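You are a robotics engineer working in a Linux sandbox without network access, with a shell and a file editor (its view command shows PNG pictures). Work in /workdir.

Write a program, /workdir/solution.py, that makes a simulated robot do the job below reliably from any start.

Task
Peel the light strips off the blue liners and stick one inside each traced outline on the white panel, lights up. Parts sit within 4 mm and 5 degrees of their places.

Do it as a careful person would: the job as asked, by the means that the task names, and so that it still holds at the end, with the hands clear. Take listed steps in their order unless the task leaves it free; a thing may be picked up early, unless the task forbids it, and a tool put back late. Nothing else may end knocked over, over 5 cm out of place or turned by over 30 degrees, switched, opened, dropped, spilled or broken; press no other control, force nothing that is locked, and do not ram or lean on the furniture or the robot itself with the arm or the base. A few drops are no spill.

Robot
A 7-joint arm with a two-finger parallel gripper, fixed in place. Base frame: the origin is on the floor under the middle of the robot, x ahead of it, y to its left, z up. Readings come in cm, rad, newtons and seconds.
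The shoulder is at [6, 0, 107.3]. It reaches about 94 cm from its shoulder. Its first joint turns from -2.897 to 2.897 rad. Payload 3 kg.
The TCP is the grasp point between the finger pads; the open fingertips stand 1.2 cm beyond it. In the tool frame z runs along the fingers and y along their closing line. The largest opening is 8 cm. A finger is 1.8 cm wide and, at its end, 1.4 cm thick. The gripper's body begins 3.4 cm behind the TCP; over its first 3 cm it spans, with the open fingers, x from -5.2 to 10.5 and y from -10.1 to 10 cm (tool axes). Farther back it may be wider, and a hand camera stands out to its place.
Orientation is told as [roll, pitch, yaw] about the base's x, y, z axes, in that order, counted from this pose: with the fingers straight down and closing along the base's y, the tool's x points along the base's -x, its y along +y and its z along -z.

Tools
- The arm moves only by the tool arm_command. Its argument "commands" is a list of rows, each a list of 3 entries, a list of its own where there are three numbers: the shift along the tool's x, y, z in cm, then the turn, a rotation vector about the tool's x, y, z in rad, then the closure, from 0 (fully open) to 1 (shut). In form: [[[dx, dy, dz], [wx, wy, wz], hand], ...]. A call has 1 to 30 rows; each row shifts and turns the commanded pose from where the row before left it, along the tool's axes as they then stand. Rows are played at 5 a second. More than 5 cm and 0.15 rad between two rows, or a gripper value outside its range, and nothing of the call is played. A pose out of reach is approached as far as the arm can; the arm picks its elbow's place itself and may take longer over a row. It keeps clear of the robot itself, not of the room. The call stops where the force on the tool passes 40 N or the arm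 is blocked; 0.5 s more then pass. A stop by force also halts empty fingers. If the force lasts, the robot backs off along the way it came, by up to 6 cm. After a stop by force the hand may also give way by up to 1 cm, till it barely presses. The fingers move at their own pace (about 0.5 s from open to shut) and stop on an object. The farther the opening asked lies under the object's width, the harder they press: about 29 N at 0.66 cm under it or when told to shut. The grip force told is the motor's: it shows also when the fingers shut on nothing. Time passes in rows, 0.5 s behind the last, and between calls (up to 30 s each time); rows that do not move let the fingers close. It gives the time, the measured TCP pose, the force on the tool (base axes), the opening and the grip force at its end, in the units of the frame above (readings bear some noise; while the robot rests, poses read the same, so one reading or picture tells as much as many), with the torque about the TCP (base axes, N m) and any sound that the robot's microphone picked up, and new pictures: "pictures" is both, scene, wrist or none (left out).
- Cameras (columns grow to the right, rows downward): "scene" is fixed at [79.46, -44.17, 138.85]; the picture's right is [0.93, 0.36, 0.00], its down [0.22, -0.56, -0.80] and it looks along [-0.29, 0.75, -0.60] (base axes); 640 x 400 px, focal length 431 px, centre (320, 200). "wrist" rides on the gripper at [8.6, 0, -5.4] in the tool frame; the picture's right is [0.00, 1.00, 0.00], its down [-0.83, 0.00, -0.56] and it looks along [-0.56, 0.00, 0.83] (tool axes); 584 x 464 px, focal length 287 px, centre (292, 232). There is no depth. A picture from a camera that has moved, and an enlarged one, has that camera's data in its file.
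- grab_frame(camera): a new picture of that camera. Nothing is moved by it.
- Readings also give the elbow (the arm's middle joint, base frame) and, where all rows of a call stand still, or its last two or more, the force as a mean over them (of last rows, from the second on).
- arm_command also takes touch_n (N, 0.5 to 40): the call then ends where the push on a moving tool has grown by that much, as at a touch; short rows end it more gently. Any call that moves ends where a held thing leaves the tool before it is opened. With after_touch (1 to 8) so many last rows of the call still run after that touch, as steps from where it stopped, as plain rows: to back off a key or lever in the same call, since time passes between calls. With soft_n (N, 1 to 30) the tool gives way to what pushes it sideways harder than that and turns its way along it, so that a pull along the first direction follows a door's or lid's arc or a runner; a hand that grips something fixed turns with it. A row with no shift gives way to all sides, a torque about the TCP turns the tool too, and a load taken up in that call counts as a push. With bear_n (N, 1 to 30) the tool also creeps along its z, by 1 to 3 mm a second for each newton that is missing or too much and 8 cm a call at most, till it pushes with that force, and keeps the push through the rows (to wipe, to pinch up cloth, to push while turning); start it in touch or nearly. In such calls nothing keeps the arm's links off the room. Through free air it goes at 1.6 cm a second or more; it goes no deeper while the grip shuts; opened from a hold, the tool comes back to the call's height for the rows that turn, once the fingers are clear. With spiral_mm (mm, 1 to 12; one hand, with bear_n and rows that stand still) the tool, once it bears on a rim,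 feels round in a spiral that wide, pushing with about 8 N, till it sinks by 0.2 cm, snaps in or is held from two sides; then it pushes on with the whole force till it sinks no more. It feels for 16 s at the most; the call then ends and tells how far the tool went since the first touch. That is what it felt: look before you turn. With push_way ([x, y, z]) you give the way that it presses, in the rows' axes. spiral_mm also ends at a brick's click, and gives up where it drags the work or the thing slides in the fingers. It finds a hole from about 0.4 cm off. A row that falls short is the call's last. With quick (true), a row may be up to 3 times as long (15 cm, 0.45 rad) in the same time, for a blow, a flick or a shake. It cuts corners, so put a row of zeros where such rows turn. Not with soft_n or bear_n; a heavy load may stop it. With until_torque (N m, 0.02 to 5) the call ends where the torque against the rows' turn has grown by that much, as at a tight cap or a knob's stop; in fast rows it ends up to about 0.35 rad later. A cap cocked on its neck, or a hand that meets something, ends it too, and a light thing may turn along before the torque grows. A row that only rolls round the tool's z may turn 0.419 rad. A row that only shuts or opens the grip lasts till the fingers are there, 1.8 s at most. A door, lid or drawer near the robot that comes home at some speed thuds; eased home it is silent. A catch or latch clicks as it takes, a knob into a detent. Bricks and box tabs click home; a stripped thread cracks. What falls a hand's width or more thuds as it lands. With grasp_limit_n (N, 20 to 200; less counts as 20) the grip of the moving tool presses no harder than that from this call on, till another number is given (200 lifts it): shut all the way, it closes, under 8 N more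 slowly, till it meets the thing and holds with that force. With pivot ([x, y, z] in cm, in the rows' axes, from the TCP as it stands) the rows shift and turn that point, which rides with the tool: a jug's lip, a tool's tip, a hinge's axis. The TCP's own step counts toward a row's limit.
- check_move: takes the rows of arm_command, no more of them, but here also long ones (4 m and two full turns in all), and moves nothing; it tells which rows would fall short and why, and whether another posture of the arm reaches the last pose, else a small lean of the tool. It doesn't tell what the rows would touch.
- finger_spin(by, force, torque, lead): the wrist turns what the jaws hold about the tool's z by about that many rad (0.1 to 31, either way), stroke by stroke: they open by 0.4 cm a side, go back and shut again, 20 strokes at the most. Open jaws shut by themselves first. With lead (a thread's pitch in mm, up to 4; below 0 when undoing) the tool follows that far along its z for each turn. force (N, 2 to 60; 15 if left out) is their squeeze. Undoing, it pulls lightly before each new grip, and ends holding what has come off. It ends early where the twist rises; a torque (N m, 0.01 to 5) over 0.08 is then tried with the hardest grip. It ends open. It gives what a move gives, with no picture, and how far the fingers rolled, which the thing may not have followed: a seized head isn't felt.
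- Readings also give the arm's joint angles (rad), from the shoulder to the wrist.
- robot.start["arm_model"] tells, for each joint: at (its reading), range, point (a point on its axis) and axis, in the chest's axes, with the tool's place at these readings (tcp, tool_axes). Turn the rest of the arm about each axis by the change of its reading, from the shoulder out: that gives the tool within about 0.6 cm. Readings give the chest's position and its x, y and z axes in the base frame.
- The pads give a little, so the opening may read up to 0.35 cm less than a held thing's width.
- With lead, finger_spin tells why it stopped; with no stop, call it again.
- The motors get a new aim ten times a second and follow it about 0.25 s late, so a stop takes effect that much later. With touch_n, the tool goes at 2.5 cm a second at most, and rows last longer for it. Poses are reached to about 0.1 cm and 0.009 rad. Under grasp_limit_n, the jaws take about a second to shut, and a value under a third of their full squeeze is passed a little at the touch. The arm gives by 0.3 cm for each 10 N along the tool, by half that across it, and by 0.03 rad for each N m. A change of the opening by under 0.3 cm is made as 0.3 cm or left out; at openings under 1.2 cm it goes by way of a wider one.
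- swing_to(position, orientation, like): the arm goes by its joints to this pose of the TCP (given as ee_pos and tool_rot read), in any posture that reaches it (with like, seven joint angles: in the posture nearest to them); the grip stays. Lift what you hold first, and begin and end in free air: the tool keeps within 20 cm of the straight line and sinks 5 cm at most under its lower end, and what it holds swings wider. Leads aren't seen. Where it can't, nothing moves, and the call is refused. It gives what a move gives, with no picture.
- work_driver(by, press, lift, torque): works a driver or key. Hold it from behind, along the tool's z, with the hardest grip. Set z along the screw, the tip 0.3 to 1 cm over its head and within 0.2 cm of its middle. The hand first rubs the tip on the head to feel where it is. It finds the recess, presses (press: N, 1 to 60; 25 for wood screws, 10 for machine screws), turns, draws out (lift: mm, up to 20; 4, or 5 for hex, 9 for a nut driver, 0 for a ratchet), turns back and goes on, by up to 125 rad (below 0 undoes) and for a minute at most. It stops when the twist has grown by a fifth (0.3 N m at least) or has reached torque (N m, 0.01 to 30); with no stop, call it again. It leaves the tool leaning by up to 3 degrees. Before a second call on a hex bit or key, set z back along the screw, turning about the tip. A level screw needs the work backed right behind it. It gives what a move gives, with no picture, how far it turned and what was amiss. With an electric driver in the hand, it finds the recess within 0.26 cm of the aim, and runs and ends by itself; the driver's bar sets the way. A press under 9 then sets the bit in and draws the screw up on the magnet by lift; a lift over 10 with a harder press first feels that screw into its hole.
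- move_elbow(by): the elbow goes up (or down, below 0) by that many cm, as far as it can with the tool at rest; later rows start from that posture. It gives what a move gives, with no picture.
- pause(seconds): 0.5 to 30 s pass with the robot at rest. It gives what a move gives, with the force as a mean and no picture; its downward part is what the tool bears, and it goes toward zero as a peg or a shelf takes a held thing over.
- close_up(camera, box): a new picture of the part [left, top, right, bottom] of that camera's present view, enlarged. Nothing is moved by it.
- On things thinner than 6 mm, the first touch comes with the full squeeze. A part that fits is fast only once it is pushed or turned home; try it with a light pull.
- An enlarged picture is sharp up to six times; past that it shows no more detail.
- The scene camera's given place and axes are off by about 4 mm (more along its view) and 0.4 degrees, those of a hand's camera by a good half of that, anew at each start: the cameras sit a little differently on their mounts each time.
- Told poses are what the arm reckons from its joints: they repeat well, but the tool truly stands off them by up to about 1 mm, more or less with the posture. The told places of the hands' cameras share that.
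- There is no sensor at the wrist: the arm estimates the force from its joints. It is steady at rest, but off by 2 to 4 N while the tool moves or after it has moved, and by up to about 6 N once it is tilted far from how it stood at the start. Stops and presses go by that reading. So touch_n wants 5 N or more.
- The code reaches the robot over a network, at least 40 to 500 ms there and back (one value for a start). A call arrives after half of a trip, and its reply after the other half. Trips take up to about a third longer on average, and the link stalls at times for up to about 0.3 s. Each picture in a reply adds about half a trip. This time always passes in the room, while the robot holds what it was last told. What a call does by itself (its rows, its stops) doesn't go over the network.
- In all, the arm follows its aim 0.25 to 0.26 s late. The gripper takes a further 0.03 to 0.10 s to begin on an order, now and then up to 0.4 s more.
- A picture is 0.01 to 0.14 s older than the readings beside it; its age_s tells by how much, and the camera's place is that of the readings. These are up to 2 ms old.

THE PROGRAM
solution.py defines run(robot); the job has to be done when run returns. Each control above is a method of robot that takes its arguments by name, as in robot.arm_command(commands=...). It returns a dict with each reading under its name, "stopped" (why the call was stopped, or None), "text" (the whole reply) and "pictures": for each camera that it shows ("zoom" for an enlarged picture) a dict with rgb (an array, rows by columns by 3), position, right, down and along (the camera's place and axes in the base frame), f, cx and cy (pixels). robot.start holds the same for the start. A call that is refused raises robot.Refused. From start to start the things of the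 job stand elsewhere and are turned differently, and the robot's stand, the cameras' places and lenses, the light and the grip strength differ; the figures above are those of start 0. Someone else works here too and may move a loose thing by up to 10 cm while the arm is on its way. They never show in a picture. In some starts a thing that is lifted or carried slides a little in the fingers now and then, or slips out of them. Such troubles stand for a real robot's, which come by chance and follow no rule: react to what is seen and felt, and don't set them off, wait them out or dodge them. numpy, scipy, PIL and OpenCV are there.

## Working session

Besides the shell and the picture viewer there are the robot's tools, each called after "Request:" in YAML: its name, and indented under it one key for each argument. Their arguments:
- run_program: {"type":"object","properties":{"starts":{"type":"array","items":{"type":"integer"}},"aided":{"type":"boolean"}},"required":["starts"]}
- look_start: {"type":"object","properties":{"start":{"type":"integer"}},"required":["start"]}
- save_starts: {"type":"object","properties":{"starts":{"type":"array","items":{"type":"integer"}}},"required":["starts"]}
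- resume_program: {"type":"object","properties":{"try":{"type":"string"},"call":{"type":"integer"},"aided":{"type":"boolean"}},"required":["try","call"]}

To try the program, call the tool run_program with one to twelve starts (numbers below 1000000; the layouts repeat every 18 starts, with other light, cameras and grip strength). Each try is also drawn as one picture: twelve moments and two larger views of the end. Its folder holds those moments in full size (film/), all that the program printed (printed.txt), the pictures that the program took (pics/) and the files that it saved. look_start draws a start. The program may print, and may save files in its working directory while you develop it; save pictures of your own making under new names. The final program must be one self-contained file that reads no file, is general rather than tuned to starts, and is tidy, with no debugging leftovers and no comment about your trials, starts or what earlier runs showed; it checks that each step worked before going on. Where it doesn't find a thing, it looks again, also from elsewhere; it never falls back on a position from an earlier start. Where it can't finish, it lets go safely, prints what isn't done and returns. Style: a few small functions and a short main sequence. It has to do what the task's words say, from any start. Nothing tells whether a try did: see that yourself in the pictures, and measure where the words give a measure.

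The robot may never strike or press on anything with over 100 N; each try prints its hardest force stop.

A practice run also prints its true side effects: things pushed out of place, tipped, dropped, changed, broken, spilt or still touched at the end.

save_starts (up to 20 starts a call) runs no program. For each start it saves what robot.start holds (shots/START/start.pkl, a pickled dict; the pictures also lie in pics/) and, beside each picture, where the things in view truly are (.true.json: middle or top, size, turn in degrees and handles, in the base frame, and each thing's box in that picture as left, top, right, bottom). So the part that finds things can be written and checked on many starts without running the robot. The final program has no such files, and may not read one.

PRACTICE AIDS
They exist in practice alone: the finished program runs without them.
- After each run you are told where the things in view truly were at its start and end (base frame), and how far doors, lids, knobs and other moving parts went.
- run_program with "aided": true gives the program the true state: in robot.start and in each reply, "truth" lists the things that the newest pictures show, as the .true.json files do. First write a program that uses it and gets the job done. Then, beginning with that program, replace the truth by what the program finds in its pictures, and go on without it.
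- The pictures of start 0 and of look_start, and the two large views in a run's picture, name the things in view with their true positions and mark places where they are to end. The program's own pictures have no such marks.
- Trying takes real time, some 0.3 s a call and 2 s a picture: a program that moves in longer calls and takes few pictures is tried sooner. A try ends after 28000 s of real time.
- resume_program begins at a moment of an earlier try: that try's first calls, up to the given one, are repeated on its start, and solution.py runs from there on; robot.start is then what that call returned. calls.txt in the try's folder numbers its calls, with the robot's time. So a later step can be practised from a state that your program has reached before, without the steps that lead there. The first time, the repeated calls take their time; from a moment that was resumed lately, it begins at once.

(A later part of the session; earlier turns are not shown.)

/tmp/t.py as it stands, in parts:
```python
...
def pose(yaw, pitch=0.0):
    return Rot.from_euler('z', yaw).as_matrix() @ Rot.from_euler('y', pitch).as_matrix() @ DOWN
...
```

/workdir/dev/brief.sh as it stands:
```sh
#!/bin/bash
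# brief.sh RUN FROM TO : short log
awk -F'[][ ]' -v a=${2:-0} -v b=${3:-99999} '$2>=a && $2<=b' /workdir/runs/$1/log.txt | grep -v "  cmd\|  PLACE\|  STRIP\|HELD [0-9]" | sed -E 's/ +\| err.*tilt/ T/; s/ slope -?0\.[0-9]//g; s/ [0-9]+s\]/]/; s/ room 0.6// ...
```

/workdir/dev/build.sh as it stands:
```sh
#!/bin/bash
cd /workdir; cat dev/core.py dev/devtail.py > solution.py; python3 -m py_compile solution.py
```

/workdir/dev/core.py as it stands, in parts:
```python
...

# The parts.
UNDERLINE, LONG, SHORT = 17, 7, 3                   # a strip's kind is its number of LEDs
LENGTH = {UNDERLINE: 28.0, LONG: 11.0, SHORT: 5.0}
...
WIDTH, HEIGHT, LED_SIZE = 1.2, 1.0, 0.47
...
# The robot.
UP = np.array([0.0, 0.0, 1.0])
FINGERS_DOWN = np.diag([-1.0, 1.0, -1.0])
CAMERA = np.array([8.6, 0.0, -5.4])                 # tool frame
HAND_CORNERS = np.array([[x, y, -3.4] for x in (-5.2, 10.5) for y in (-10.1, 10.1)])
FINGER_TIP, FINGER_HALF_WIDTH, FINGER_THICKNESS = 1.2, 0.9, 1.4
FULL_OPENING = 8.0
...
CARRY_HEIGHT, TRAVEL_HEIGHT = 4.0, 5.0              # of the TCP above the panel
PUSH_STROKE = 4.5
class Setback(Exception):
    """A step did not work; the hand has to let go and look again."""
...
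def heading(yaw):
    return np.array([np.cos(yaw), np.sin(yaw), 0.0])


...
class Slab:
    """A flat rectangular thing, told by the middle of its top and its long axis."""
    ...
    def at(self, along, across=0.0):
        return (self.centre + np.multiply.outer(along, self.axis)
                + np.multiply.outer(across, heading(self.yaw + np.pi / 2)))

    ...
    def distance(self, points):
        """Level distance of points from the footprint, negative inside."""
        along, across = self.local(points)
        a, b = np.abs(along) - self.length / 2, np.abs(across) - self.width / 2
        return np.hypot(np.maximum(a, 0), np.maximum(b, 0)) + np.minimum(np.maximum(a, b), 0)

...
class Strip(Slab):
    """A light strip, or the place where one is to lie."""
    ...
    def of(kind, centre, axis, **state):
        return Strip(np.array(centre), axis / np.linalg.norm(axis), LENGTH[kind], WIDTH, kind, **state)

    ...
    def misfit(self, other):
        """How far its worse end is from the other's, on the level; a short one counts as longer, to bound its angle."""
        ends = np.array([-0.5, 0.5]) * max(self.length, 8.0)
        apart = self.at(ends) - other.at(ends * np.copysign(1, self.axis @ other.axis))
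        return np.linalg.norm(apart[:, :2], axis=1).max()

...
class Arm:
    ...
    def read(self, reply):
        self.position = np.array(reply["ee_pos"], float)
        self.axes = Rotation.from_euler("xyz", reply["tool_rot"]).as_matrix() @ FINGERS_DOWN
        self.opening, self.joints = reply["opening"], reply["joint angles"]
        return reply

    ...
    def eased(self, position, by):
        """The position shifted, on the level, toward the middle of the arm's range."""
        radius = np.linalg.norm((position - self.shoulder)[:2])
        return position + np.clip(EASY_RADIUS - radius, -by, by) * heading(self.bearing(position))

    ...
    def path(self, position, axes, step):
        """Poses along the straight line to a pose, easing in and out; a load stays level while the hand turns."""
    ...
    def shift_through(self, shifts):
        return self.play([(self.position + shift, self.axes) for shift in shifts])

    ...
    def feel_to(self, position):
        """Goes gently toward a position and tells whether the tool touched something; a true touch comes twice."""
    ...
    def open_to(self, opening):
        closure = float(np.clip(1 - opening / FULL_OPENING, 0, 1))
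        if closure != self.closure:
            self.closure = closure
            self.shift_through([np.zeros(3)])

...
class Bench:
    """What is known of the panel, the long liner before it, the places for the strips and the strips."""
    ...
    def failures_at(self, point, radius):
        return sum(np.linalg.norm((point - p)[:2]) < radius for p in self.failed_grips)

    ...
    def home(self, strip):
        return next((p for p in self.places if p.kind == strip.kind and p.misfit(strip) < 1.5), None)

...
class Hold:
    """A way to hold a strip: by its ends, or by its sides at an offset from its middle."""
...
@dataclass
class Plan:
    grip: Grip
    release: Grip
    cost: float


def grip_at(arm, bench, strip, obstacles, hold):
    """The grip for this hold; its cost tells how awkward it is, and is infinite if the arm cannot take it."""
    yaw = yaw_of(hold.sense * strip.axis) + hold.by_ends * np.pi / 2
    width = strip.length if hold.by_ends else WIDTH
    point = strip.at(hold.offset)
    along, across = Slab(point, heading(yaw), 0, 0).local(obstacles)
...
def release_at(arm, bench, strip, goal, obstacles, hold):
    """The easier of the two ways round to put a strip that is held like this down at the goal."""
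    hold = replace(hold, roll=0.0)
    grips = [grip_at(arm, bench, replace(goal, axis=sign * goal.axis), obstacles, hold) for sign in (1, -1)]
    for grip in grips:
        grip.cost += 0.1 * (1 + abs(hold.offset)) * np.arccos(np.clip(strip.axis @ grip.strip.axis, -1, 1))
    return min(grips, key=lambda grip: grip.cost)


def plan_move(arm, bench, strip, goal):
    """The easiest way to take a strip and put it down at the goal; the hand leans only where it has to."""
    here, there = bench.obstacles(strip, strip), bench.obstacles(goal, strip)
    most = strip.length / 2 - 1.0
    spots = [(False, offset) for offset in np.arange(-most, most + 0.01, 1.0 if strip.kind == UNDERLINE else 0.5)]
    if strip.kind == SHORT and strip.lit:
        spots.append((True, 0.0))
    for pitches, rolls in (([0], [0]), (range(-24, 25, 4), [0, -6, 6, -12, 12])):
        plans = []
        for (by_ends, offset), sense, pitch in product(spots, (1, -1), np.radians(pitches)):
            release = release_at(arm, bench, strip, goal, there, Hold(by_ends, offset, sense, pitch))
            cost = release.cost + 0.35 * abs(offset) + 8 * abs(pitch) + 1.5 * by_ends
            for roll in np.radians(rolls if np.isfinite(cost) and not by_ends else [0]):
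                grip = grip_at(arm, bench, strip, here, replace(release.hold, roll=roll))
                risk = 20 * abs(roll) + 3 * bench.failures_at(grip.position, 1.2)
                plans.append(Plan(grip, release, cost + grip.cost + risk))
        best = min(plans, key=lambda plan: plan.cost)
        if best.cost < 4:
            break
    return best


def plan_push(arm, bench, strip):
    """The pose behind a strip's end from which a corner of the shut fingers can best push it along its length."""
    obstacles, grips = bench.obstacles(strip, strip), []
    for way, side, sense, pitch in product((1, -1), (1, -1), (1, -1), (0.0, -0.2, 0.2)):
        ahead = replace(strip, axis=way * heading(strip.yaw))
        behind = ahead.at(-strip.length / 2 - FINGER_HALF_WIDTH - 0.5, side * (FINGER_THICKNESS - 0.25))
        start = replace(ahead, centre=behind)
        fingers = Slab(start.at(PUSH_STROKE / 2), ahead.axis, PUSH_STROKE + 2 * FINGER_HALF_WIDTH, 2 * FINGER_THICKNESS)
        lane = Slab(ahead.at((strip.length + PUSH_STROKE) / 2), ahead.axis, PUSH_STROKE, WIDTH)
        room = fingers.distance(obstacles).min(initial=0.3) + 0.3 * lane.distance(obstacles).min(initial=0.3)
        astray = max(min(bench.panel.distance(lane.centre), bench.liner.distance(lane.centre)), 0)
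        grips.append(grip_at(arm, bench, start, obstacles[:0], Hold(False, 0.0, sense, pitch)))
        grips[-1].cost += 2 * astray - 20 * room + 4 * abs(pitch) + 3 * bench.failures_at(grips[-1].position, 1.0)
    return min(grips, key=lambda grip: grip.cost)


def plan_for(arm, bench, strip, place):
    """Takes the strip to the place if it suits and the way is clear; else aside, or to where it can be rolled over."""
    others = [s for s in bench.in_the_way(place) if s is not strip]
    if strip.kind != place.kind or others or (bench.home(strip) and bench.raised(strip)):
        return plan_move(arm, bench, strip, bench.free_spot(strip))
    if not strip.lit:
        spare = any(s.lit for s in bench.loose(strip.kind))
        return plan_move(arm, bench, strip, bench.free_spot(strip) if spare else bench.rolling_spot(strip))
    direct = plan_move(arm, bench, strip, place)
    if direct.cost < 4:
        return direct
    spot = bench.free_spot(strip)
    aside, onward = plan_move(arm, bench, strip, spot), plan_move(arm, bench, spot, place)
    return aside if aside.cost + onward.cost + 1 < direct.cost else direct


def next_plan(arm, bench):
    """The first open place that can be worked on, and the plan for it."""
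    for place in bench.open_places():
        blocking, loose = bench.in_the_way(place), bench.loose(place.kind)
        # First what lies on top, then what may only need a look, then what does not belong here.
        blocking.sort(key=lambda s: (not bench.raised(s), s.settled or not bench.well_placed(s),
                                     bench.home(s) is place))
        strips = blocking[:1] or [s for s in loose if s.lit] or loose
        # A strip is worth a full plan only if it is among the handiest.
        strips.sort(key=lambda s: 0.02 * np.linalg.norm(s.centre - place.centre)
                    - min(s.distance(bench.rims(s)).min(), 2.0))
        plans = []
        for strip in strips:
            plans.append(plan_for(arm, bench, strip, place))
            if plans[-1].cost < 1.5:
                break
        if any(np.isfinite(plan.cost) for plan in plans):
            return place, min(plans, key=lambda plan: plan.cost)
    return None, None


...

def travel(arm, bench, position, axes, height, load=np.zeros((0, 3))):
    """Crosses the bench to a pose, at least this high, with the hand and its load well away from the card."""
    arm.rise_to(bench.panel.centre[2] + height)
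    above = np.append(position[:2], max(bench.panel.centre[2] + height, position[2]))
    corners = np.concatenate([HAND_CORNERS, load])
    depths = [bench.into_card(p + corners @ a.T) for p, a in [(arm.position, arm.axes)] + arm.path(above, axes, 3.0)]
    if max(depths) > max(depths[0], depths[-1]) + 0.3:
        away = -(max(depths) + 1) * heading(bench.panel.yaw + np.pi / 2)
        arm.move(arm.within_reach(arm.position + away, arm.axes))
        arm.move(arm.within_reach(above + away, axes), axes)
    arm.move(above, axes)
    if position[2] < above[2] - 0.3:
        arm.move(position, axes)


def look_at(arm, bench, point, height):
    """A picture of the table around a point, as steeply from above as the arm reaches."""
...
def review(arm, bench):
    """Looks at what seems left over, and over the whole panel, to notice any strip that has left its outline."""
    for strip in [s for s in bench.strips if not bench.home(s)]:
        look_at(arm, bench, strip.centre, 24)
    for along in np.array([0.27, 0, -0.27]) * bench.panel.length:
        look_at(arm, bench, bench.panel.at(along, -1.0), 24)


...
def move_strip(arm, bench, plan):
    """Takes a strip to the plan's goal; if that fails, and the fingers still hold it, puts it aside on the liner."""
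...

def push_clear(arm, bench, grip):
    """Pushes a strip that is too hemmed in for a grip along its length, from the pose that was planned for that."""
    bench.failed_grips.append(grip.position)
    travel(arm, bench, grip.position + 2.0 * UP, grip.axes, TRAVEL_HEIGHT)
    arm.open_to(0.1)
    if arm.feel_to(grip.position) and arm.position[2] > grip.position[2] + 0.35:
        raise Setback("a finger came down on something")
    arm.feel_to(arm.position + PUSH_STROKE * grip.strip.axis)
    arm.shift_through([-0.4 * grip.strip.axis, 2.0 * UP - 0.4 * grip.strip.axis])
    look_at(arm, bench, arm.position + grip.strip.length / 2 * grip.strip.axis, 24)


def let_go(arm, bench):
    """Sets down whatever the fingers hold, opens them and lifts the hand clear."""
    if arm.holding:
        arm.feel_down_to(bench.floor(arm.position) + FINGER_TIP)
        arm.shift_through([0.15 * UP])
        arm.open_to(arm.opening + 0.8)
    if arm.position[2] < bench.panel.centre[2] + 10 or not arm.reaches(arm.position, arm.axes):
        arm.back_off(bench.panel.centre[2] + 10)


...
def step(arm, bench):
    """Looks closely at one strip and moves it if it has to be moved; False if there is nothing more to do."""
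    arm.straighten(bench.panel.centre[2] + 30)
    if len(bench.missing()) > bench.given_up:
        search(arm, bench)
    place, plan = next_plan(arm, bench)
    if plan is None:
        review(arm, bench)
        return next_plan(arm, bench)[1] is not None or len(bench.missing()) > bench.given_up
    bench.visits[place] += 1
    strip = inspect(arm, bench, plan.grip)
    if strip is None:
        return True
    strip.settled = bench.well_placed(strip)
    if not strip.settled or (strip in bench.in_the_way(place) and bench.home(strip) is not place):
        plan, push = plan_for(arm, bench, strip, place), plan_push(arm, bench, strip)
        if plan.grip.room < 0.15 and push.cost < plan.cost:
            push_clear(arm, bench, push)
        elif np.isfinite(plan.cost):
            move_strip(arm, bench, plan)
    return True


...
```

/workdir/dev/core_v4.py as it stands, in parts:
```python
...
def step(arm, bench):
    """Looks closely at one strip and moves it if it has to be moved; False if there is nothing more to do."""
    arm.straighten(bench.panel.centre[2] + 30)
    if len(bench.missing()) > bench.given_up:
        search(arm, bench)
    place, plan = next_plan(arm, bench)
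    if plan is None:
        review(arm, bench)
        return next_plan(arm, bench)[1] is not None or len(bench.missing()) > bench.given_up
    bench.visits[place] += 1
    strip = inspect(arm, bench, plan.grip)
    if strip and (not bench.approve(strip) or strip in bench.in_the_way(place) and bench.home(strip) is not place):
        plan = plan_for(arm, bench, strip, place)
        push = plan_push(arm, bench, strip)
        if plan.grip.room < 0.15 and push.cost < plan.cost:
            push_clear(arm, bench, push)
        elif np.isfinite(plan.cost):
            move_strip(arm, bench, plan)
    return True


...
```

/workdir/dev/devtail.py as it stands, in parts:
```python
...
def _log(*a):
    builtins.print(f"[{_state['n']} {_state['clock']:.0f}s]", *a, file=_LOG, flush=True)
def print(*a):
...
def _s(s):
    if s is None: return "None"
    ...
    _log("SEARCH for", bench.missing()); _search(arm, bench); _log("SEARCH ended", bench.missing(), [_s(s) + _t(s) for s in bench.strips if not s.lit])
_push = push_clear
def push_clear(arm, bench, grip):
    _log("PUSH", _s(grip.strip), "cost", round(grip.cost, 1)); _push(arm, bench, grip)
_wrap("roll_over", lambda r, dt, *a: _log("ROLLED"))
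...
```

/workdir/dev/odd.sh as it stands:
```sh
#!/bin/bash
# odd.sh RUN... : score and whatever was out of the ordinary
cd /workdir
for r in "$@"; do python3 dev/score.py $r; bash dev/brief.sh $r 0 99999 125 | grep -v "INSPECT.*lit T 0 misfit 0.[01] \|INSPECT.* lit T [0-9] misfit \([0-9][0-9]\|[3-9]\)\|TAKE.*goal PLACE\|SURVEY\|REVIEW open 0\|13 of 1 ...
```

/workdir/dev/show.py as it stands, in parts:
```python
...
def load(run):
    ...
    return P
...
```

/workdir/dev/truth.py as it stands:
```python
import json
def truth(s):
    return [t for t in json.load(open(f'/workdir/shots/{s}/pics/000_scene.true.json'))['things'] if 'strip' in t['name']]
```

```bash
cd /workdir && bash dev/odd.sh $(cd runs; ls -d 025_start*) 2>&1 | cut -c1-170 | head -120; bash dev/brief.sh 025_start65 225 400 190
```

```text
025_start46 OK  n=13 origin 5.5,70.4 bias [0.01 0.04] worst 0.14 cm (#2) 0.3 deg z [75.5]
[34] SEARCH for [17]
[163] PRINT stopped in row 3: the held thing left the tool; the commanded pose is now the measured one; looking again
[239] PRINT the arm did not reach its aim; looking again
[266] INSPECT 3[63.8 17.5 75.0] -143.7 lit T 11 misfit 23.7 map 14 
[289] INSPECT 3[79.3 41.6 75.9 ] 135.8 lit T 0 misfit 0.4 map 14 
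[359] INSPECT None None misfit None map 13 expected 7[85.3 27.1 76.6] -108.0
025_start51 OK  n=13 origin 15.5,60.4 bias [-0.04  0.05] worst 0.20 cm (#8) 0.9 deg z [75.5]
[34] SEARCH for [17]
[341] PRINT stopped in row 11: the held thing left the tool; the commanded pose is now the measured one; looking again
[343] SEARCH for [17]
[358] TAKE 17[62.2 25.3 76.5] 166.3 slope -3.5 cost 0.9 side room 0.5 goal ASIDE 17[51.9 18.5 75.2] 135.0
025_start57 OK  n=13 origin -4.5,60.4 bias [-0.02  0.01] worst 0.14 cm (#9) 0.3 deg z [75.5]
025_start58 OK  n=13 origin 5.5,60.4 bias [0.02 0.02] worst 0.11 cm (#0) 0.9 deg z [75.5]
[280] INSPECT 3[65.0 27.2 75.9] -44.9 lit T 0 misfit 0.2 map 13 
025_start59 OK  n=13 origin 0.5,55.4 bias [0.02 0.01] worst 0.14 cm (#11) 1.0 deg z [75.5]
[263] INSPECT 3[59.3 17.5 75.0] 27.9 lit T 15 misfit 14.5 map 13 
025_start60 OK  n=13 origin 5.5,55.4 bias [ 0.01 -0.01] worst 0.13 cm (#7) 0.9 deg z [75.5]
025_start62 OK  n=13 origin 10.5,55.4 bias [-0.04  0.03] worst 0.16 cm (#7) 0.9 deg z [75.5]
[34] SEARCH for [17]
025_start65 BAD n=13 origin 5.5,65.4 bias [-0.4  -0.01] worst 5.04 cm (#8) 1.0 deg z [75.5]
[287] PRINT the fingers did not find the strip; looking again
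[289] SEARCH for [7]
[336] REVIEW open 1 map 13
[338] PRINT Not done: the long outline at [69.4 37. ] holds no well placed strip.
[338] PRINT Not done: the long strip at [88.7 15.3] is left over.
[338] PRINT 12 of 13 outlines hold their strips.
025_start66 OK  n=13 origin 10.5,65.4 bias [-0.  0.] worst 0.18 cm (#5) 0.3 deg z [75.5]
[258] INSPECT 3[75.7 30.6 75.9] -44.7 lit T 0 misfit 0.4 map 13 
[287] PRINT stopped in row 15: the held thing left the tool; the commanded pose is now the measured one; looking again
[289] SEARCH for [3]
[348] PRINT stopped in row 5: the held thing left the tool; the commanded pose is now the measured one; looking again
[350] SEARCH for [17]
[358] UNLIT 17[78.1 21.5 74.9] 17.0 T 94
[358] SEARCH ended [] ['17[78.1 21.5 74.9] 17.0 T 94']
[362] UNLIT 17[78.4 21.4 74.9] 17.3 T 94
[362] INSPECT 17[78.4 21.4 74.9] 17.3 UNLIT T 94 misfit 37.9 map 13 
[362] TAKE 17[78.4 21.4 74.9] 17.3 cost 1.4 side offset 2.0 goal ASIDE 17[48.0 18.5 75.2] -45.0
[374] ROLLED
025_start67 OK  n=13 origin 0.5,60.4 bias [0.   0.04] worst 0.14 cm (#12) 1.0 deg z [75.5]
025_start71 OK  n=13 origin 10.5,60.4 bias [0.   0.05] worst 0.16 cm (#1) 0.9 deg z [75.5]
[66] PRINT stopped in row 5: the held thing left the tool; the commanded pose is now the measured one; looking again
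[68] SEARCH for [7]
[217] PRINT stopped in row 3: the held thing left the tool; the commanded pose is now the measured one; looking again
[219] SEARCH for [7]
[293] INSPECT 3[72.1 27.1 75.8] -45.0 lit T 0 misfit 0.3 map 13 
025_start72 OK  n=13 origin 10.5,65.4 bias [-0.01  0.03] worst 0.13 cm (#8) 1.0 deg z [75.5]
[107] INSPECT None None misfit None map 13 expected 7[48.4 57.8 76.0] 29.1
[246] TAKE 3[73.5 17.0 75.4] 148.6 slope -2.7 cost 0.8 side goal ASIDE 3[34.8 42.5 75.2] 135.0
[287] INSPECT 3[23.3 46.8 75.0] 52.9 lit T 32 misfit 57.2 map 13 
[296] HELD None slid None None
[307] PRINT the strip's lights are not seen between the fingers; looking again
[235] INSPECT 3[75.3 37.9 75.9] 134.8 lit T 0 misfit 0.0 map 16 
[239] INSPECT 3[58.1 24.3 75.2] 119.5 lit T 0 misfit 13.3 map 15 
[239] TAKE 3[58.1 24.3 75.2] 119.5 cost 0.9 side goal PLACE 3[71.8 34.5 75.9] 135.5
[258] INSPECT 3[71.8 34.6 75.9] -44.7 lit T 0 misfit 0.1 map 15 
[261] INSPECT 3[44.0 34.5 75.2] 60.7 lit T 0 misfit 29.3 map 14 
[261] TAKE 3[44.0 34.5 75.2] 60.7 cost 0.7 side goal PLACE 3[68.4 31.0 75.9] -45.0
[280] INSPECT 3[68.4 31.0 75.9] -44.7 lit T 0 misfit 0.0 map 14 
[283] INSPECT 7[82.5 14.0 74.9] 89.0 lit T 0 misfit 29.8 map 14 
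[283] TAKE 7[82.5 14.0 74.9] 89.0 cost 1.6 side offset -2.5 goal PLACE 7[69.4 37. 75.9] 45.0
[287] PRINT the fingers did not find the strip; looking again
[289] SEARCH for [7]
[300] SEARCH ended [] []
[304] INSPECT 17[75.1 20.0 75.2] -134.9 lit T 0 misfit 50.0 map 13 
[304] TAKE 17[75.1 20.0 75.2] -134.9 cost 0.8 side goal PLACE 17[50.0 42.4 75.9] 135.1
[323] INSPECT 17[50.0 42.4 75.9] 135.0 lit T 0 misfit 0.0 map 13 
[336] REVIEW open 1 map 13
[338] PRINT Not done: the long outline at [69.4 37. ] holds no well placed strip.
[338] PRINT Not done: the long strip at [88.7 15.3] is left over.
[338] PRINT 12 of 13 outlines hold their strips.
```

```bash
cd /workdir && awk -F'[][ ]' '$2>=280 && $2<=303' runs/025_start65/log.txt | cut -c1-200; python3 - <<'E'
import sys; sys.path.insert(0,'dev')
from show import load
import numpy as np
for p in load("025_start65"):
    T=p["truth"]
    if not T: continue
    T=T if isinstance(T,list) else T["things"]
    near=[(np.round(t["centre"],1).tolist(),t["yaw"]) for t in T if abs(t["size"][0]-11)<.1 and t["centre"][0]>78]
    if near: print(p["call"],near)
E
python3 dev/show.py 025_start65 283 292 296 300
```

```text
[280 358s] INSPECT 3[68.41 31.06 75.94] yaw -44.7 slope -0.2 lit  | err [ 0.01  0.16 -0.06] 0.3 tilt 0 misfit 0.04 map 14 
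[281 363s]   cmd 21 [82.5, 14.01, 81.33] [0.005, 0.0, 1.553] F [-1.4, -0.4, -0.4] op 2.39 q [0.112, 1.096, 0.12, 1.012, -0.122, 1.044, -1.325] 
[283 364s] INSPECT 7[82.54 14.02 74.92] yaw 89.0 slope 0.1 lit  | err [ 0.04  0.12 -0.08] 0.0 tilt 0 misfit 29.86 map 14 
[283 364s] TAKE 7[82.54 14.02 74.92] yaw 89.0 slope 0.1 cost 1.6 side room 0.6 offset -2.5 pitch 0 roll 0 goal PLACE 7[69.4  37.   75.92] yaw 45.0 slope 0.0 room 0.6
[284 365s]   cmd 2 [82.47, 11.55, 77.87] [0.001, -0.002, 1.562] F [0.1, -0.8, -0.5] op 2.39 q [0.08, 1.138, 0.117, 1.03, -0.126, 0.983, -1.361] 
[285 366s]   cmd 1 [82.52, 11.49, 77.06] [-0.005, 0.005, 1.552] F [0.5, -0.6, -0.3] op 2.39 q [0.084, 1.152, 0.11, 1.025, -0.129, 0.965, -1.349] 
[286 368s]   cmd 7 [82.5, 11.57, 75.62] [-0.005, 0.005, 1.552] F [0.0, -1.2, 0.9] op 2.39 q [0.087, 1.185, 0.11, 1.002, -0.131, 0.956, -1.349] 
[287 369s]   cmd 1 [82.5, 11.57, 75.63] [-0.005, 0.005, 1.552] F [0.0, -1.2, 0.8] op 0.0 q [0.087, 1.185, 0.11, 1.002, -0.131, 0.956, -1.349] 
[287 369s] PRINT the fingers did not find the strip; looking again
[288 370s]   cmd 2 [82.46, 11.51, 78.68] [-0.005, 0.005, 1.552] F [0.8, -0.4, -1.1] op 0.0 q [0.082, 1.115, 0.113, 1.051, -0.129, 0.977, -1.347] 
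[289 372s]   cmd 5 [72.61, 10.03, 84.79] [-0.004, -0.002, 1.552] F [0.5, -0.1, -1.1] op 0.0 q [0.047, 0.66, 0.115, 1.714, -0.101, 0.77, -1.342] 
[289 372s] SEARCH for [7]
[290 372s]   cmd 1 [72.61, 10.06, 87.08] [-0.004, -0.002, 1.553] F [-0.9, 0.0, -2.6] op 0.0 q [0.044, 0.621, 0.12, 1.716, -0.096, 0.808, -1.346] 
[291 374s]   cmd 1 [72.61, 10.06, 87.08] [-0.004, -0.002, 1.553] F [-0.9, 0.0, -2.6] op 7.96 q [0.044, 0.621, 0.12, 1.714, -0.096, 0.808, -1.346] 
[292 376s]   cmd 12 [71.72, 20.26, 93.18] [-0.003, 0.3, 0.529] F [0.2, -1.2, -0.9] op 7.96 q [0.351, 0.773, -0.049, 1.23, -0.033, 1.431, -0.209] 
[295 380s]   cmd 4 [63.31, 11.59, 93.22] [-0.002, 0.298, 0.483] F [0.5, 0.9, -1.6] op 7.96 q [0.295, 0.426, -0.082, 1.81, -0.047, 1.194, -0.243] 
[298 383s]   cmd 5 [74.71, 25.44, 95.5] [0.004, 0.004, 0.574] F [-1.7, -2.1, -0.2] op 7.96 q [0.353, 0.695, 0.002, 1.346, 0.002, 1.105, -0.222] 
[300 384s] SEARCH ended [] []
[301 386s]   cmd 1 [74.71, 25.41, 95.5] [0.005, 0.0, 0.574] F [-1.7, -2.0, -0.7] op 2.46 q [0.351, 0.693, 0.002, 1.349, 0.003, 1.101, -0.222] 
[302 388s]   cmd 4 [69.33, 14.34, 90.75] [-0.003, 0.002, 0.785] F [0.4, -0.3, 0.0] op 2.46 q [0.246, 0.492, -0.024, 1.819, 0.01, 0.829, -0.569] 
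5 [([82.5, 13.9, 74.5], -91.0)]
8 [([82.5, 13.9, 74.5], -91.0)]
12 [([82.5, 13.9, 74.5], -91.0)]
15 [([82.5, 13.9, 74.5], -91.0)]
19 [([82.5, 13.9, 74.5], -91.0)]
22 [([82.5, 13.9, 74.5], -91.0)]
25 [([82.5, 13.9, 74.5], -91.0)]
28 [([82.5, 13.9, 74.5], -91.0)]
31 [([82.5, 13.9, 74.5], -91.0)]
34 [([82.5, 13.9, 74.5], -91.0)]
38 [([82.5, 13.9, 74.5], -91.0)]
46 [([82.5, 13.9, 74.5], -91.0)]
57 [([82.5, 13.9, 74.5], -91.0)]
60 [([82.5, 13.9, 74.5], -91.0)]
68 [([82.5, 13.9, 74.5], -91.0)]
79 [([82.5, 13.9, 74.5], -91.0)]
82 [([82.5, 13.9, 74.5], -91.0)]
90 [([82.5, 13.9, 74.5], -91.0)]
101 [([82.5, 13.9, 74.5], -91.0)]
104 [([82.5, 13.9, 74.5], -91.0)]
112 [([82.5, 13.9, 74.5], -91.0)]
123 [([82.5, 13.9, 74.5], -91.0)]
126 [([82.5, 13.9, 74.5], -91.0)]
134 [([82.5, 13.9, 74.5], -91.0)]
145 [([82.5, 13.9, 74.5], -91.0)]
148 [([82.5, 13.9, 74.5], -91.0)]
157 [([82.5, 13.9, 74.5], -91.0)]
168 [([82.5, 13.9, 74.5], -91.0)]
171 [([82.5, 13.9, 74.5], -91.0)]
179 [([82.5, 13.9, 74.5], -91.0)]
190 [([82.5, 13.9, 74.5], -91.0)]
193 [([82.5, 13.9, 74.5], -91.0)]
201 [([82.5, 13.9, 74.5], -91.0)]
212 [([82.5, 13.9, 74.5], -91.0)]
216 [([82.5, 13.9, 74.5], -91.0)]
224 [([82.5, 13.9, 74.5], -91.0)]
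235 [([82.5, 13.9, 74.5], -91.0)]
239 [([82.5, 13.9, 74.5], -91.0)]
247 [([82.5, 13.9, 74.5], -91.0)]
258 [([82.5, 13.9, 74.5], -91.0)]
261 [([82.5, 13.9, 74.5], -91.0)]
269 [([82.5, 13.9, 74.5], -91.0)]
280 [([82.5, 13.9, 74.5], -91.0)]
283 [([82.5, 13.9, 74.5], -91.0)]
294 [([88.7, 15.3, 74.5], -90.0)]
297 [([88.7, 15.3, 74.5], -90.0)]
300 [([88.7, 15.3, 74.5], -90.0)]
304 [([88.7, 15.3, 74.5], -90.0)]
312 [([88.7, 15.3, 74.5], -90.0)]
323 [([88.7, 15.3, 74.5], -90.0)]
327 [([88.7, 15.3, 74.5], -90.0)]
330 [([88.7, 15.3, 74.5], -90.0)]
333 [([88.7, 15.3, 74.5], -90.0)]
336 [([88.7, 15.3, 74.5], -90.0)]
```

View /workdir/dev/view.png

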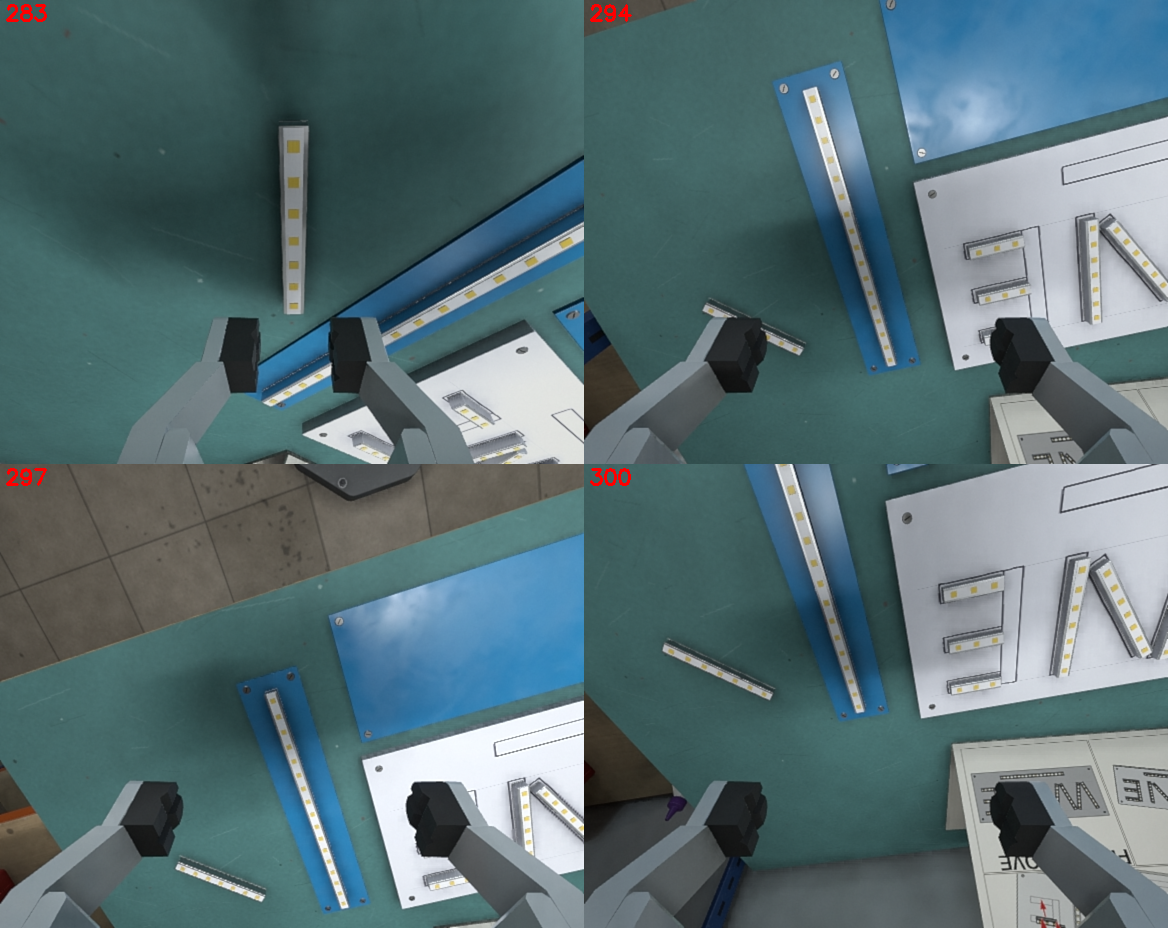

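```bash
cd /workdir && cp dev/core.py dev/core_v5.py && python3 - <<'E'
p='dev/core.py'; s=open(p).read()
def sub(a,b):
    global s
    assert s.count(a)==1,(s.count(a),a)
    s=s.replace(a,b)
sub('''class Plan:
    grip: Grip
    release: Grip
    cost: float
''','''class Plan:
    """The fingers carry a strip from the grip to the release or, shut, push it some way from the grip's pose."""
    grip: Grip
    cost: float
    release: Grip = None
    way: np.ndarray = None


def cheapest(options):
    return min(options, key=lambda option: option.cost)
''')
sub('''    return min(grips, key=lambda grip: grip.cost)


def plan_move(''','''    return cheapest(grips)


def plan_move(''')
sub("plans.append(Plan(grip, release, cost + grip.cost + risk))","plans.append(Plan(grip, cost + grip.cost + risk, release))")
sub("best = min(plans, key=lambda plan: plan.cost)","best = cheapest(plans)")
sub("return place, min(plans, key=lambda plan: plan.cost)","return place, cheapest(plans)")
a=s.index("def plan_push("); b=s.index("def plan_for(")
s=s[:a]+'''def pushes_from(arm, bench, strip, start, way, pitches, cost):
    """The plans to push a strip this way from a starting point, one for each pose of the hand."""
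    for sense, pitch in product((1, -1), pitches):
        grip = grip_at(arm, bench, replace(strip, centre=start, axis=way), NO_POINTS, Hold(False, 0.0, sense, pitch))
        risk = 4 * abs(pitch) + 3 * bench.failures_at(grip.position, 1.0)
        yield Plan(replace(grip, strip=strip), cost + grip.cost + risk, way=way)


def plan_push(arm, bench, strip):
    """The best way to push a hemmed-in strip along its length, with a corner of the shut fingers."""
    obstacles, plans = bench.obstacles(strip, strip), []
    for sign, side in product((1, -1), (1, -1)):
        way = sign * heading(strip.yaw)
        start = strip.at(-sign * (strip.length / 2 + FINGER_HALF_WIDTH + 0.5), side * (FINGER_THICKNESS - 0.25))
        fingers = Slab(start + PUSH_STROKE / 2 * way, way, PUSH_STROKE + 2 * FINGER_HALF_WIDTH, 2 * FINGER_THICKNESS)
        lane = Slab(strip.centre + (strip.length + PUSH_STROKE) / 2 * way, way, PUSH_STROKE, WIDTH)
        room = fingers.distance(obstacles).min(initial=0.3) + 0.3 * lane.distance(obstacles).min(initial=0.3)
        astray = max(min(bench.panel.distance(lane.centre), bench.liner.distance(lane.centre)), 0)
        plans += pushes_from(arm, bench, strip, start, way, (0.0, -0.2, 0.2), 2 * astray - 20 * room)
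    return cheapest(plans)


def plan_rake(arm, bench, strip):
    """The best way to draw a strip that no grip reaches sideways, toward the middle of the arm's range."""
    way, plans = heading(strip.yaw + np.pi / 2), []
    way *= np.copysign(1, way @ (arm.eased(strip.centre, 1.0) - strip.centre))
    for offset in np.linspace(-0.5, 0.5, 9) * (strip.length - 1.0):
        start = strip.at(offset) - (WIDTH / 2 + FINGER_HALF_WIDTH + 0.7) * way
        plans += pushes_from(arm, bench, strip, start, way, np.linspace(-0.56, 0.56, 15), 20 + 0.3 * abs(offset))
    return cheapest(plans)


'''+s[b:]
sub('''def plan_for(arm, bench, strip, place):
    """Takes the strip''','''def plan_carry(arm, bench, strip, place):
    """Takes the strip''')
sub('''def next_plan(arm, bench):''','''def plan_for(arm, bench, strip, place):
    """The next thing to do with a strip for the sake of this place."""
    plan = plan_carry(arm, bench, strip, place)
    return plan if np.isfinite(plan.cost) else plan_rake(arm, bench, strip)


def next_plan(arm, bench):''')
a=s.index("def push_clear("); b=s.index("def let_go(")
s=s[:a]+'''def push_strip(arm, bench, plan):
    """Pushes a strip that cannot be gripped where it lies, and looks where it has gone."""
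    grip = plan.grip
    bench.failed_grips.append(grip.position)
    travel(arm, bench, grip.position + 2.0 * UP, grip.axes, TRAVEL_HEIGHT)
    arm.open_to(0.1)
    if arm.feel_to(grip.position) and arm.position[2] > grip.position[2] + 0.35:
        raise Setback("a finger came down on something")
    arm.feel_to(arm.position + PUSH_STROKE * plan.way)
    arm.shift_through([-0.4 * plan.way, 2.0 * UP - 0.4 * plan.way])
    look_at(arm, bench, grip.strip.centre + PUSH_STROKE / 2 * plan.way, 24)


'''+s[b:]
sub('''        plan, push = plan_for(arm, bench, strip, place), plan_push(arm, bench, strip)
        if plan.grip.room < 0.15 and push.cost < plan.cost:
            push_clear(arm, bench, push)
        elif np.isfinite(plan.cost):
            move_strip(arm, bench, plan)
''','''        plan = plan_for(arm, bench, strip, place)
        if plan.grip.room < 0.15:
            plan = cheapest([plan, plan_push(arm, bench, strip)])
        if np.isfinite(plan.cost):
            action = move_strip if plan.release else push_strip
            action(arm, bench, plan)
''')
sub('''UP = np.array([0.0, 0.0, 1.0])
FINGERS''','''FINGERS''')
sub('''# The parts.
''','''UP = np.array([0.0, 0.0, 1.0])
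NO_POINTS = np.zeros((0, 3))

# The parts.
''')
sub("load=np.zeros((0, 3))","load=NO_POINTS")
open(p,'w').write(s)
p='dev/devtail.py'; s=open(p).read()
sub('''_push = push_clear
def push_clear(arm, bench, grip):
    _log("PUSH", _s(grip.strip), "cost", round(grip.cost, 1)); _push(arm, bench, grip)''','''_push = push_strip
def push_strip(arm, bench, plan):
    _log("PUSH", _s(plan.grip.strip), "from", plan.grip.position, "way", plan.way, "pitch", round(plan.grip.hold.pitch, 2), "cost", round(plan.cost, 1)); _push(arm, bench, plan)''')
open(p,'w').write(s)
E
awk 'length>120{print FNR": "$0}' dev/core.py; cat dev/plantest.py; cat dev/exp_resume.py; grep -n "SURVEY" runs/025_start65/log.txt; sed -n '283,292p' runs/025_start65/calls.txt | cut -c1-100
```

```text
import sys, time; sys.path.insert(0,'/workdir/dev')
import json, pickle
from truth import truth
from core import *
np.set_printoptions(suppress=True, precision=1, linewidth=200)
P = json.load(open('/workdir/dev/panels.json'))
OUT = [(7,-22.0,1.8,105.9),(7,-17.35,1.8,74.1),(7,-12.75,1.8,105.9),(7,-8.15,1.8,74.1),(7,-1.6,1.8,90),(7,3.4,1.8,90),(7,8,1.8,122.3),(7,12.6,1.8,90),(3,21.1,6.7,0),(3,21.1,1.8,0),(3,21.1,-3.1,0),(7,17.6,1.8,90),(17,0,-8,0)]
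class R: pass
for k in map(int, sys.argv[1:]):
    c, yaw = P[str(k)]
    pan = Slab(np.array(c+[74.92]), heading(yaw), 54, 21); liner = Slab(pan.at(0,-18.4)-0.7*UP, heading(yaw), 53.3, 13)
    places = [Strip.of(kd, pan.at(u,v)+UP, heading(yaw+np.radians(a))) for kd,u,v,a in OUT]
    T = max((truth(s) for s in (k,k+18)), key=len)
    b = Bench(pan, liner, places, [Strip.of({28:17,11:7,5:3}[round(t['size'][0])], np.array(t['centre'])+0.42*UP, heading(np.radians(t['yaw']))) for t in T])
    r = R(); r.start = pickle.load(open(f'/workdir/shots/{k}/start.pkl','rb')); arm = Arm(r)
    t0 = time.time(); out = []
    for _ in range(30):
        place, plan = next_plan(arm, b)
        if plan is None: break
        b.strips.remove(plan.grip.strip); home = b.home(plan.release.strip)
        b.strips.append(replace(plan.release.strip, settled=bool(home)))
        h = plan.grip.hold
        if plan.cost > 3 or not home or h.by_ends:
            hand = plan.release.position + HAND_CORNERS @ plan.release.axes.T
            out.append(f"#{places.index(place)}{'' if home else '(aside)'} c{plan.cost:.1f} {'E' if h.by_ends else 'S'} o{h.offset:g} p{np.degrees(h.pitch):.0f} r{np.degrees(h.roll):.0f} room {plan.grip.room:.2f}/{plan.release.room:.2f} head {hand[:,2].min()-74.92:.1f} card {b.into_card(hand):.1f}")
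    print(k, len(T), "open", [places.index(p) for p in b.open_places()], "%.0fs" % (time.time()-t0), " | ".join(out))


def survey(arm, pictures, aside):
    arm.mount = np.array([-0.08, 0.35, -0.11, -0.0012217304763960308, 0.0019198621771937625, 0.0019198621771937625])
    e = heading(-0.7895869536022347)
    bench = Bench(Slab(np.array([59.21, 51.43, 74.97]), e, 54, 21), Slab(np.array([46.14485016453419, 38.47384857386934, 74.21]), e, 53.3, 13), [Strip.of(k, np.array(c), heading(y)) for k, c, y in [(7, [45.02372456441554, 68.37456587961472, 75.97127805889951], 1.0633218163769758), (7, [48.276078988056206, 65.10820430488877, 75.97127805889951], 0.5080487899425816), (7, [51.52508470550189, 61.86523573714051, 75.97127805889951], 1.0638669966000158), (7, [54.77547706788984, 58.6139584887607, 75.97127805889951], 0.5114430074932068), (7, [59.368314648206606, 54.02565066671246, 75.97127805889951], 0.7815761356732647), (7, [62.90151725967211, 50.48235965195867, 75.97127805889951], 0.7839126578025586), (7, [66.14880730467463, 47.22258614710218, 75.97127805889951], 1.3452797172147242), (7, [69.4066405115147, 43.98185538616579, 75.97127805889951], 0.7833184543658795), (3, [78.84405133533899, 41.4368356272121, 75.97127805889951], -0.7875098270515625), (3, [75.39494044594326, 37.96511217303446, 75.97127805889951], 2.352429357300473), (3, [71.9311776621819, 34.520226011972326, 75.97127805889951], 2.3608552213477942), (7, [72.92689989734802, 40.440882681706064, 75.97127805889951], 0.782779869763233), (17, [53.64015787898039, 45.88175819064935, 75.97127805889951], -0.7856407931287916)]])
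    review(arm, bench)
    return bench
15:[34 49s] SURVEY cpu 9 mount [-0.17 -0.06  0.28] [0.14 0.04 0.01] panel [55.51 47.94 74.92] -45.0 54.1 21.3 liner [42.51 34.81 74.24] 53.3 13.0 13 17
283 364.0 s grab_frame
284 365.1 s arm_command
285 366.0 s arm_command
286 368.0 s arm_command
287 368.9 s arm_command
288 369.9 s arm_command
289 371.5 s arm_command
290 372.3 s arm_command
291 373.5 s arm_command
292 376.5 s arm_command
```

```bash
cd /workdir && grep "STRIP" runs/025_start65/log.txt | cut -c1-130; cat > dev/reachtest.py <<'E'
import sys, time; sys.path.insert(0,'/workdir/dev')
import json, pickle
from core import *
np.set_printoptions(suppress=True, precision=1, linewidth=200)
P = json.load(open('/workdir/dev/panels.json'))
OUT = [(7,-22.0,1.8,105.9),(7,-17.35,1.8,74.1),(7,-12.75,1.8,105.9),(7,-8.15,1.8,74.1),(7,-1.6,1.8,90),(7,3.4,1.8,90),(7,8,1.8,122.3),(7,12.6,1.8,90),(3,21.1,6.7,0),(3,21.1,1.8,0),(3,21.1,-3.1,0),(7,17.6,1.8,90),(17,0,-8,0)]
class R: pass
k=11
c, yaw = P[str(k)]
pan = Slab(np.array(c+[74.92]), heading(yaw), 54, 21); liner = Slab(pan.at(0,-18.4)-0.7*UP, heading(yaw), 53.3, 13)
places = [Strip.of(kd, pan.at(u,v)+UP, heading(yaw+np.radians(a))) for kd,u,v,a in OUT]
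r = R(); r.start = pickle.load(open(f'/workdir/shots/{k}/start.pkl','rb')); arm = Arm(r)
for kind,pi in ((7,11),(3,9),(17,12)):
    for ang in (0,30,50,65,80,90):
        row=""
        for rad in range(80,94,1):
            s=Strip.of(kind,np.array([6,0,74.92])+rad*heading(0.15),heading(0.15+np.radians(ang)))
            b=Bench(pan,liner,places,[s]); p=plan_for(arm,b,s,places[pi])
            row+= "  - " if not np.isfinite(p.cost) else (" G%02d"%min(p.cost,99) if p.release else " r%02d"%abs(np.degrees(p.grip.hold.pitch)))
        print(kind,"%2d"%ang,row,flush=True)
E
time python3 dev/reachtest.py
```

```text
[34 49s]   STRIP 3[47.7  25.13 74.84] yaw -133.8 slope -2.3  | err [ 3.7  -9.27 -0.46] -14.8 tilt 0
[34 49s]   STRIP 3[35.68 37.1  74.79] yaw -135.1 slope -2.6  | err [-8.32  2.7  -0.51] -16.1 tilt 0
[34 49s]   STRIP 3[38.67 34.1  74.77] yaw -135.3 slope -2.8  | err [-5.33 -0.3  -0.53] -16.3 tilt 0
[34 49s]   STRIP 3[82.71 17.1  74.67] yaw 91.7 slope 3.3  | err [24.51 -7.2  -0.63] -27.3 tilt 0
[34 49s]   STRIP 17[75.06 20.05 75.2 ] yaw -134.9 slope 0.1  | err [-0.04  0.05 -0.1 ] 0.1 tilt 0
[34 49s]   STRIP 7[59.4  13.48 75.12] yaw -90.4 slope -1.2  | err [ 0.    0.08 -0.18] 0.6 tilt 4
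[34 49s]   STRIP 7[82.49 14.05 74.9 ] yaw 89.1 slope 0.1  | err [-0.01  0.15 -0.1 ] 0.1 tilt 0
[34 49s]   STRIP 7[21.26 58.17 74.94] yaw 15.4 slope -0.2  | err [-0.04  0.07 -0.06] 0.4 tilt 0
[34 49s]   STRIP 7[21.14 43.75 74.98] yaw 136.0 slope 0.1  | err [-0.06  0.05 -0.02] 0.0 tilt 0
[34 49s]   STRIP 3[27.56 47.5  75.24] yaw 154.1 slope -0.0  | err [-0.04 -0.   -0.06] 0.1 tilt 0
[34 49s]   STRIP 7[41.04 36.36 75.19] yaw 45.1 slope 0.2  | err [-0.06  0.06 -0.11] 0.1 tilt 0
[34 49s]   STRIP 7[38.06 39.31 75.25] yaw 45.1 slope -0.1  | err [-0.04  0.01 -0.05] 0.1 tilt 0
[34 49s]   STRIP 7[48.12 32.26 75.2 ] yaw -128.6 slope 0.1  | err [ 0.02  0.06 -0.1 ] 0.4 tilt 0
[34 49s]   STRIP 7[33.95 49.9  75.24] yaw -73.8 slope 0.0  | err [-0.05  0.   -0.06] 0.2 tilt 0
[34 49s]   STRIP 7[49.96 27.45 75.21] yaw -134.9 slope -0.1  | err [-0.04  0.05 -0.09] 0.1 tilt 0
[34 49s]   STRIP 3[44.   34.51 75.23] yaw -119.3 slope 0.2  | err [ 0.    0.11 -0.07] -0.3 tilt 0
[34 49s]   STRIP 3[58.14 24.35 75.23] yaw 119.6 slope 0.1  | err [-0.06  0.05 -0.07] 0.6 tilt 0
7  0  G00 G01 G01 G02 G02 G02 G03 G04 G05 G06 G07  -   -   - 
7 30  G00 G01 G01 G02 G02 G03 G04  -   -   -   -   -   -   - 
7 50  G01 G02 G02 G03 G04 G06 r27  -   -   -   -   -   -   - 
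7 65  G02 G03 G04 G05 G06 r27 r32  -   -   -   -   -   -   - 
7 80  G02 G04 G04 G06 r27 r32  -   -   -   -   -   -   -   - 
7 90  G02 G04 G04 r22 r27  -   -   -   -   -   -   -   -   - 
3  0  G01 G01 G02 G02 G03 G04 G05 G05  -   -   -   -   -   - 
3 30  G01 G02 G02 G03 G04  -   -   -   -   -   -   -   -   - 
3 50  G01 G02 G04 G06 G08  -   -   -   -   -   -   -   -   - 
3 65  G02 G03 G03 G04 G06 r32  -   -   -   -   -   -   -   - 
3 80  G02 G02 G03 G04 G06 G06  -   -   -   -   -   -   -   - 
3 90  G02 G02 G03 G04 G06 G06  -   -   -   -   -   -   -   - 
17  0  G01 G01 G02 G02 G03 G03 G03 G04 G04 G05 G05 G06 G06 G07
17 30  G01 G02 G03 G03 G03 G04 G04 G05 G06 G06 G07 G07 G08 G10
17 50  G02 G03 G03 G04 G05 G05 G06 G07 G08 G10 G12 r27 r32  - 
17 65  G02 G03 G04 G06 G07 G08 G10 G11 r27 r32  -   -   -   - 
17 80  G03 G04 G05 G06 r27 r32 r32  -   -   -   -   -   -   - 
17 90  G03 G05 G05 r22 r27  -   -   -   -   -   -   -   -   - 
real	2m46.651s
user	2m42.733s
sys	0m0.155s
```

```bash
cd /workdir && cat > dev/mkresume.py <<'E'
import sys,re,pickle,numpy as np
run=sys.argv[1]
line=[l for l in open(f'/workdir/runs/{run}/log.txt') if 'SURVEY' in l][0]
nums=[float(x) for x in re.findall(r'-?\d+\.?\d*',line.split('mount')[1])]
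mount=nums[:3]+list(np.radians(nums[3:6])); pc=nums[6:9]; yaw=np.radians(nums[9]); pl,pw=nums[10:12]; lc=nums[12:15]; ll,lw=nums[15:17]
places=[(k,[float(x) for x in c],float(y)) for k,c,y in pickle.load(open(f'/workdir/runs/{run}/places.pkl','rb'))]
open('/workdir/dev/exp_resume.py','w').write(f'''

def survey(arm, pictures, aside):
    arm.mount = np.array({[float(m) for m in mount]})
    e = heading({float(yaw)})
    bench = Bench(Slab(np.array({pc}), e, {pl}, {pw}), Slab(np.array({lc}), e, {ll}, {lw}), [Strip.of(k, np.array(c), heading(y)) for k, c, y in {places}])
    review(arm, bench)
    for s in bench.strips: s.settled = bool(bench.home(s)) and s.misfit(bench.home(s)) < 0.4
    return bench
''')
E
python3 dev/mkresume.py 025_start65 && cat dev/core.py dev/devtail.py dev/exp_resume.py > solution.py && python3 -m py_compile solution.py
```

```text
(no output)
```

Request:
resume_program:
  try: "025_start65"
  call: 289
  aided: true

```text
start 65: the program ran to its end; ended at 726 s after 234 calls; force stops 0; side effects: none; picture: runs/026_start65/film.png
truly, at the start (base frame, cm): long light strip middle [21.3, 58.1, 74.5], turned 15.0 degrees; long light strip middle [82.5, 13.9, 74.5], turned -91.0 degrees; long light strip middle [34.0, 49.9, 74.8], turned -74.0 degrees; long light strip middle [48.1, 32.2, 74.8], turned -129.0 degrees; long light strip middle [21.2, 43.7, 74.5], turned -44.0 degrees; long light strip middle [59.4, 13.4, 74.8], turned -91.0 degrees; long light strip middle [41.1, 36.3, 74.8], turned 45.0 degrees; long light strip middle [50.0, 27.4, 74.8], turned 45.0 degrees; long light strip middle [38.1, 39.3, 74.8], turned 45.0 degrees; short light strip middle [27.6, 47.5, 74.8], turned -26.0 degrees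; short light strip middle [58.2, 24.3, 74.8], turned -61.0 degrees; short light strip middle [44.0, 34.4, 74.8], turned 61.0 degrees; underline light strip middle [75.1, 20.0, 74.8], turned 45.0 degrees
truly, at the end (base frame, cm): long light strip middle [41.5, 64.8, 75.5], turned 61.0 degrees; long light strip middle [69.4, 36.9, 75.5], turned -135.0 degrees; long light strip middle [55.8, 50.6, 75.5], turned -136.0 degrees; long light strip middle [51.1, 55.1, 75.5], turned -150.0 degrees; long light strip middle [44.8, 61.6, 75.5], turned -151.0 degrees; long light strip middle [48.0, 58.3, 75.5], turned -119.0 degrees; long light strip middle [59.4, 46.9, 75.5], turned 45.0 degrees; long light strip middle [62.7, 43.7, 75.5], turned 77.0 degrees; long light strip middle [65.9, 40.5, 75.5], turned 45.0 degrees; short light strip middle [75.4, 37.9, 75.5], turned -45.0 degrees; short light strip middle [71.9, 34.5, 75.5], turned -45.0 degrees; short light strip middle [68.4, 30.9, 75.5], turned -45.0 degrees; underline light strip middle [50.1, 42.4, 75.5], turned -45.0 degrees
13 of 13 outlines hold their strips.
```

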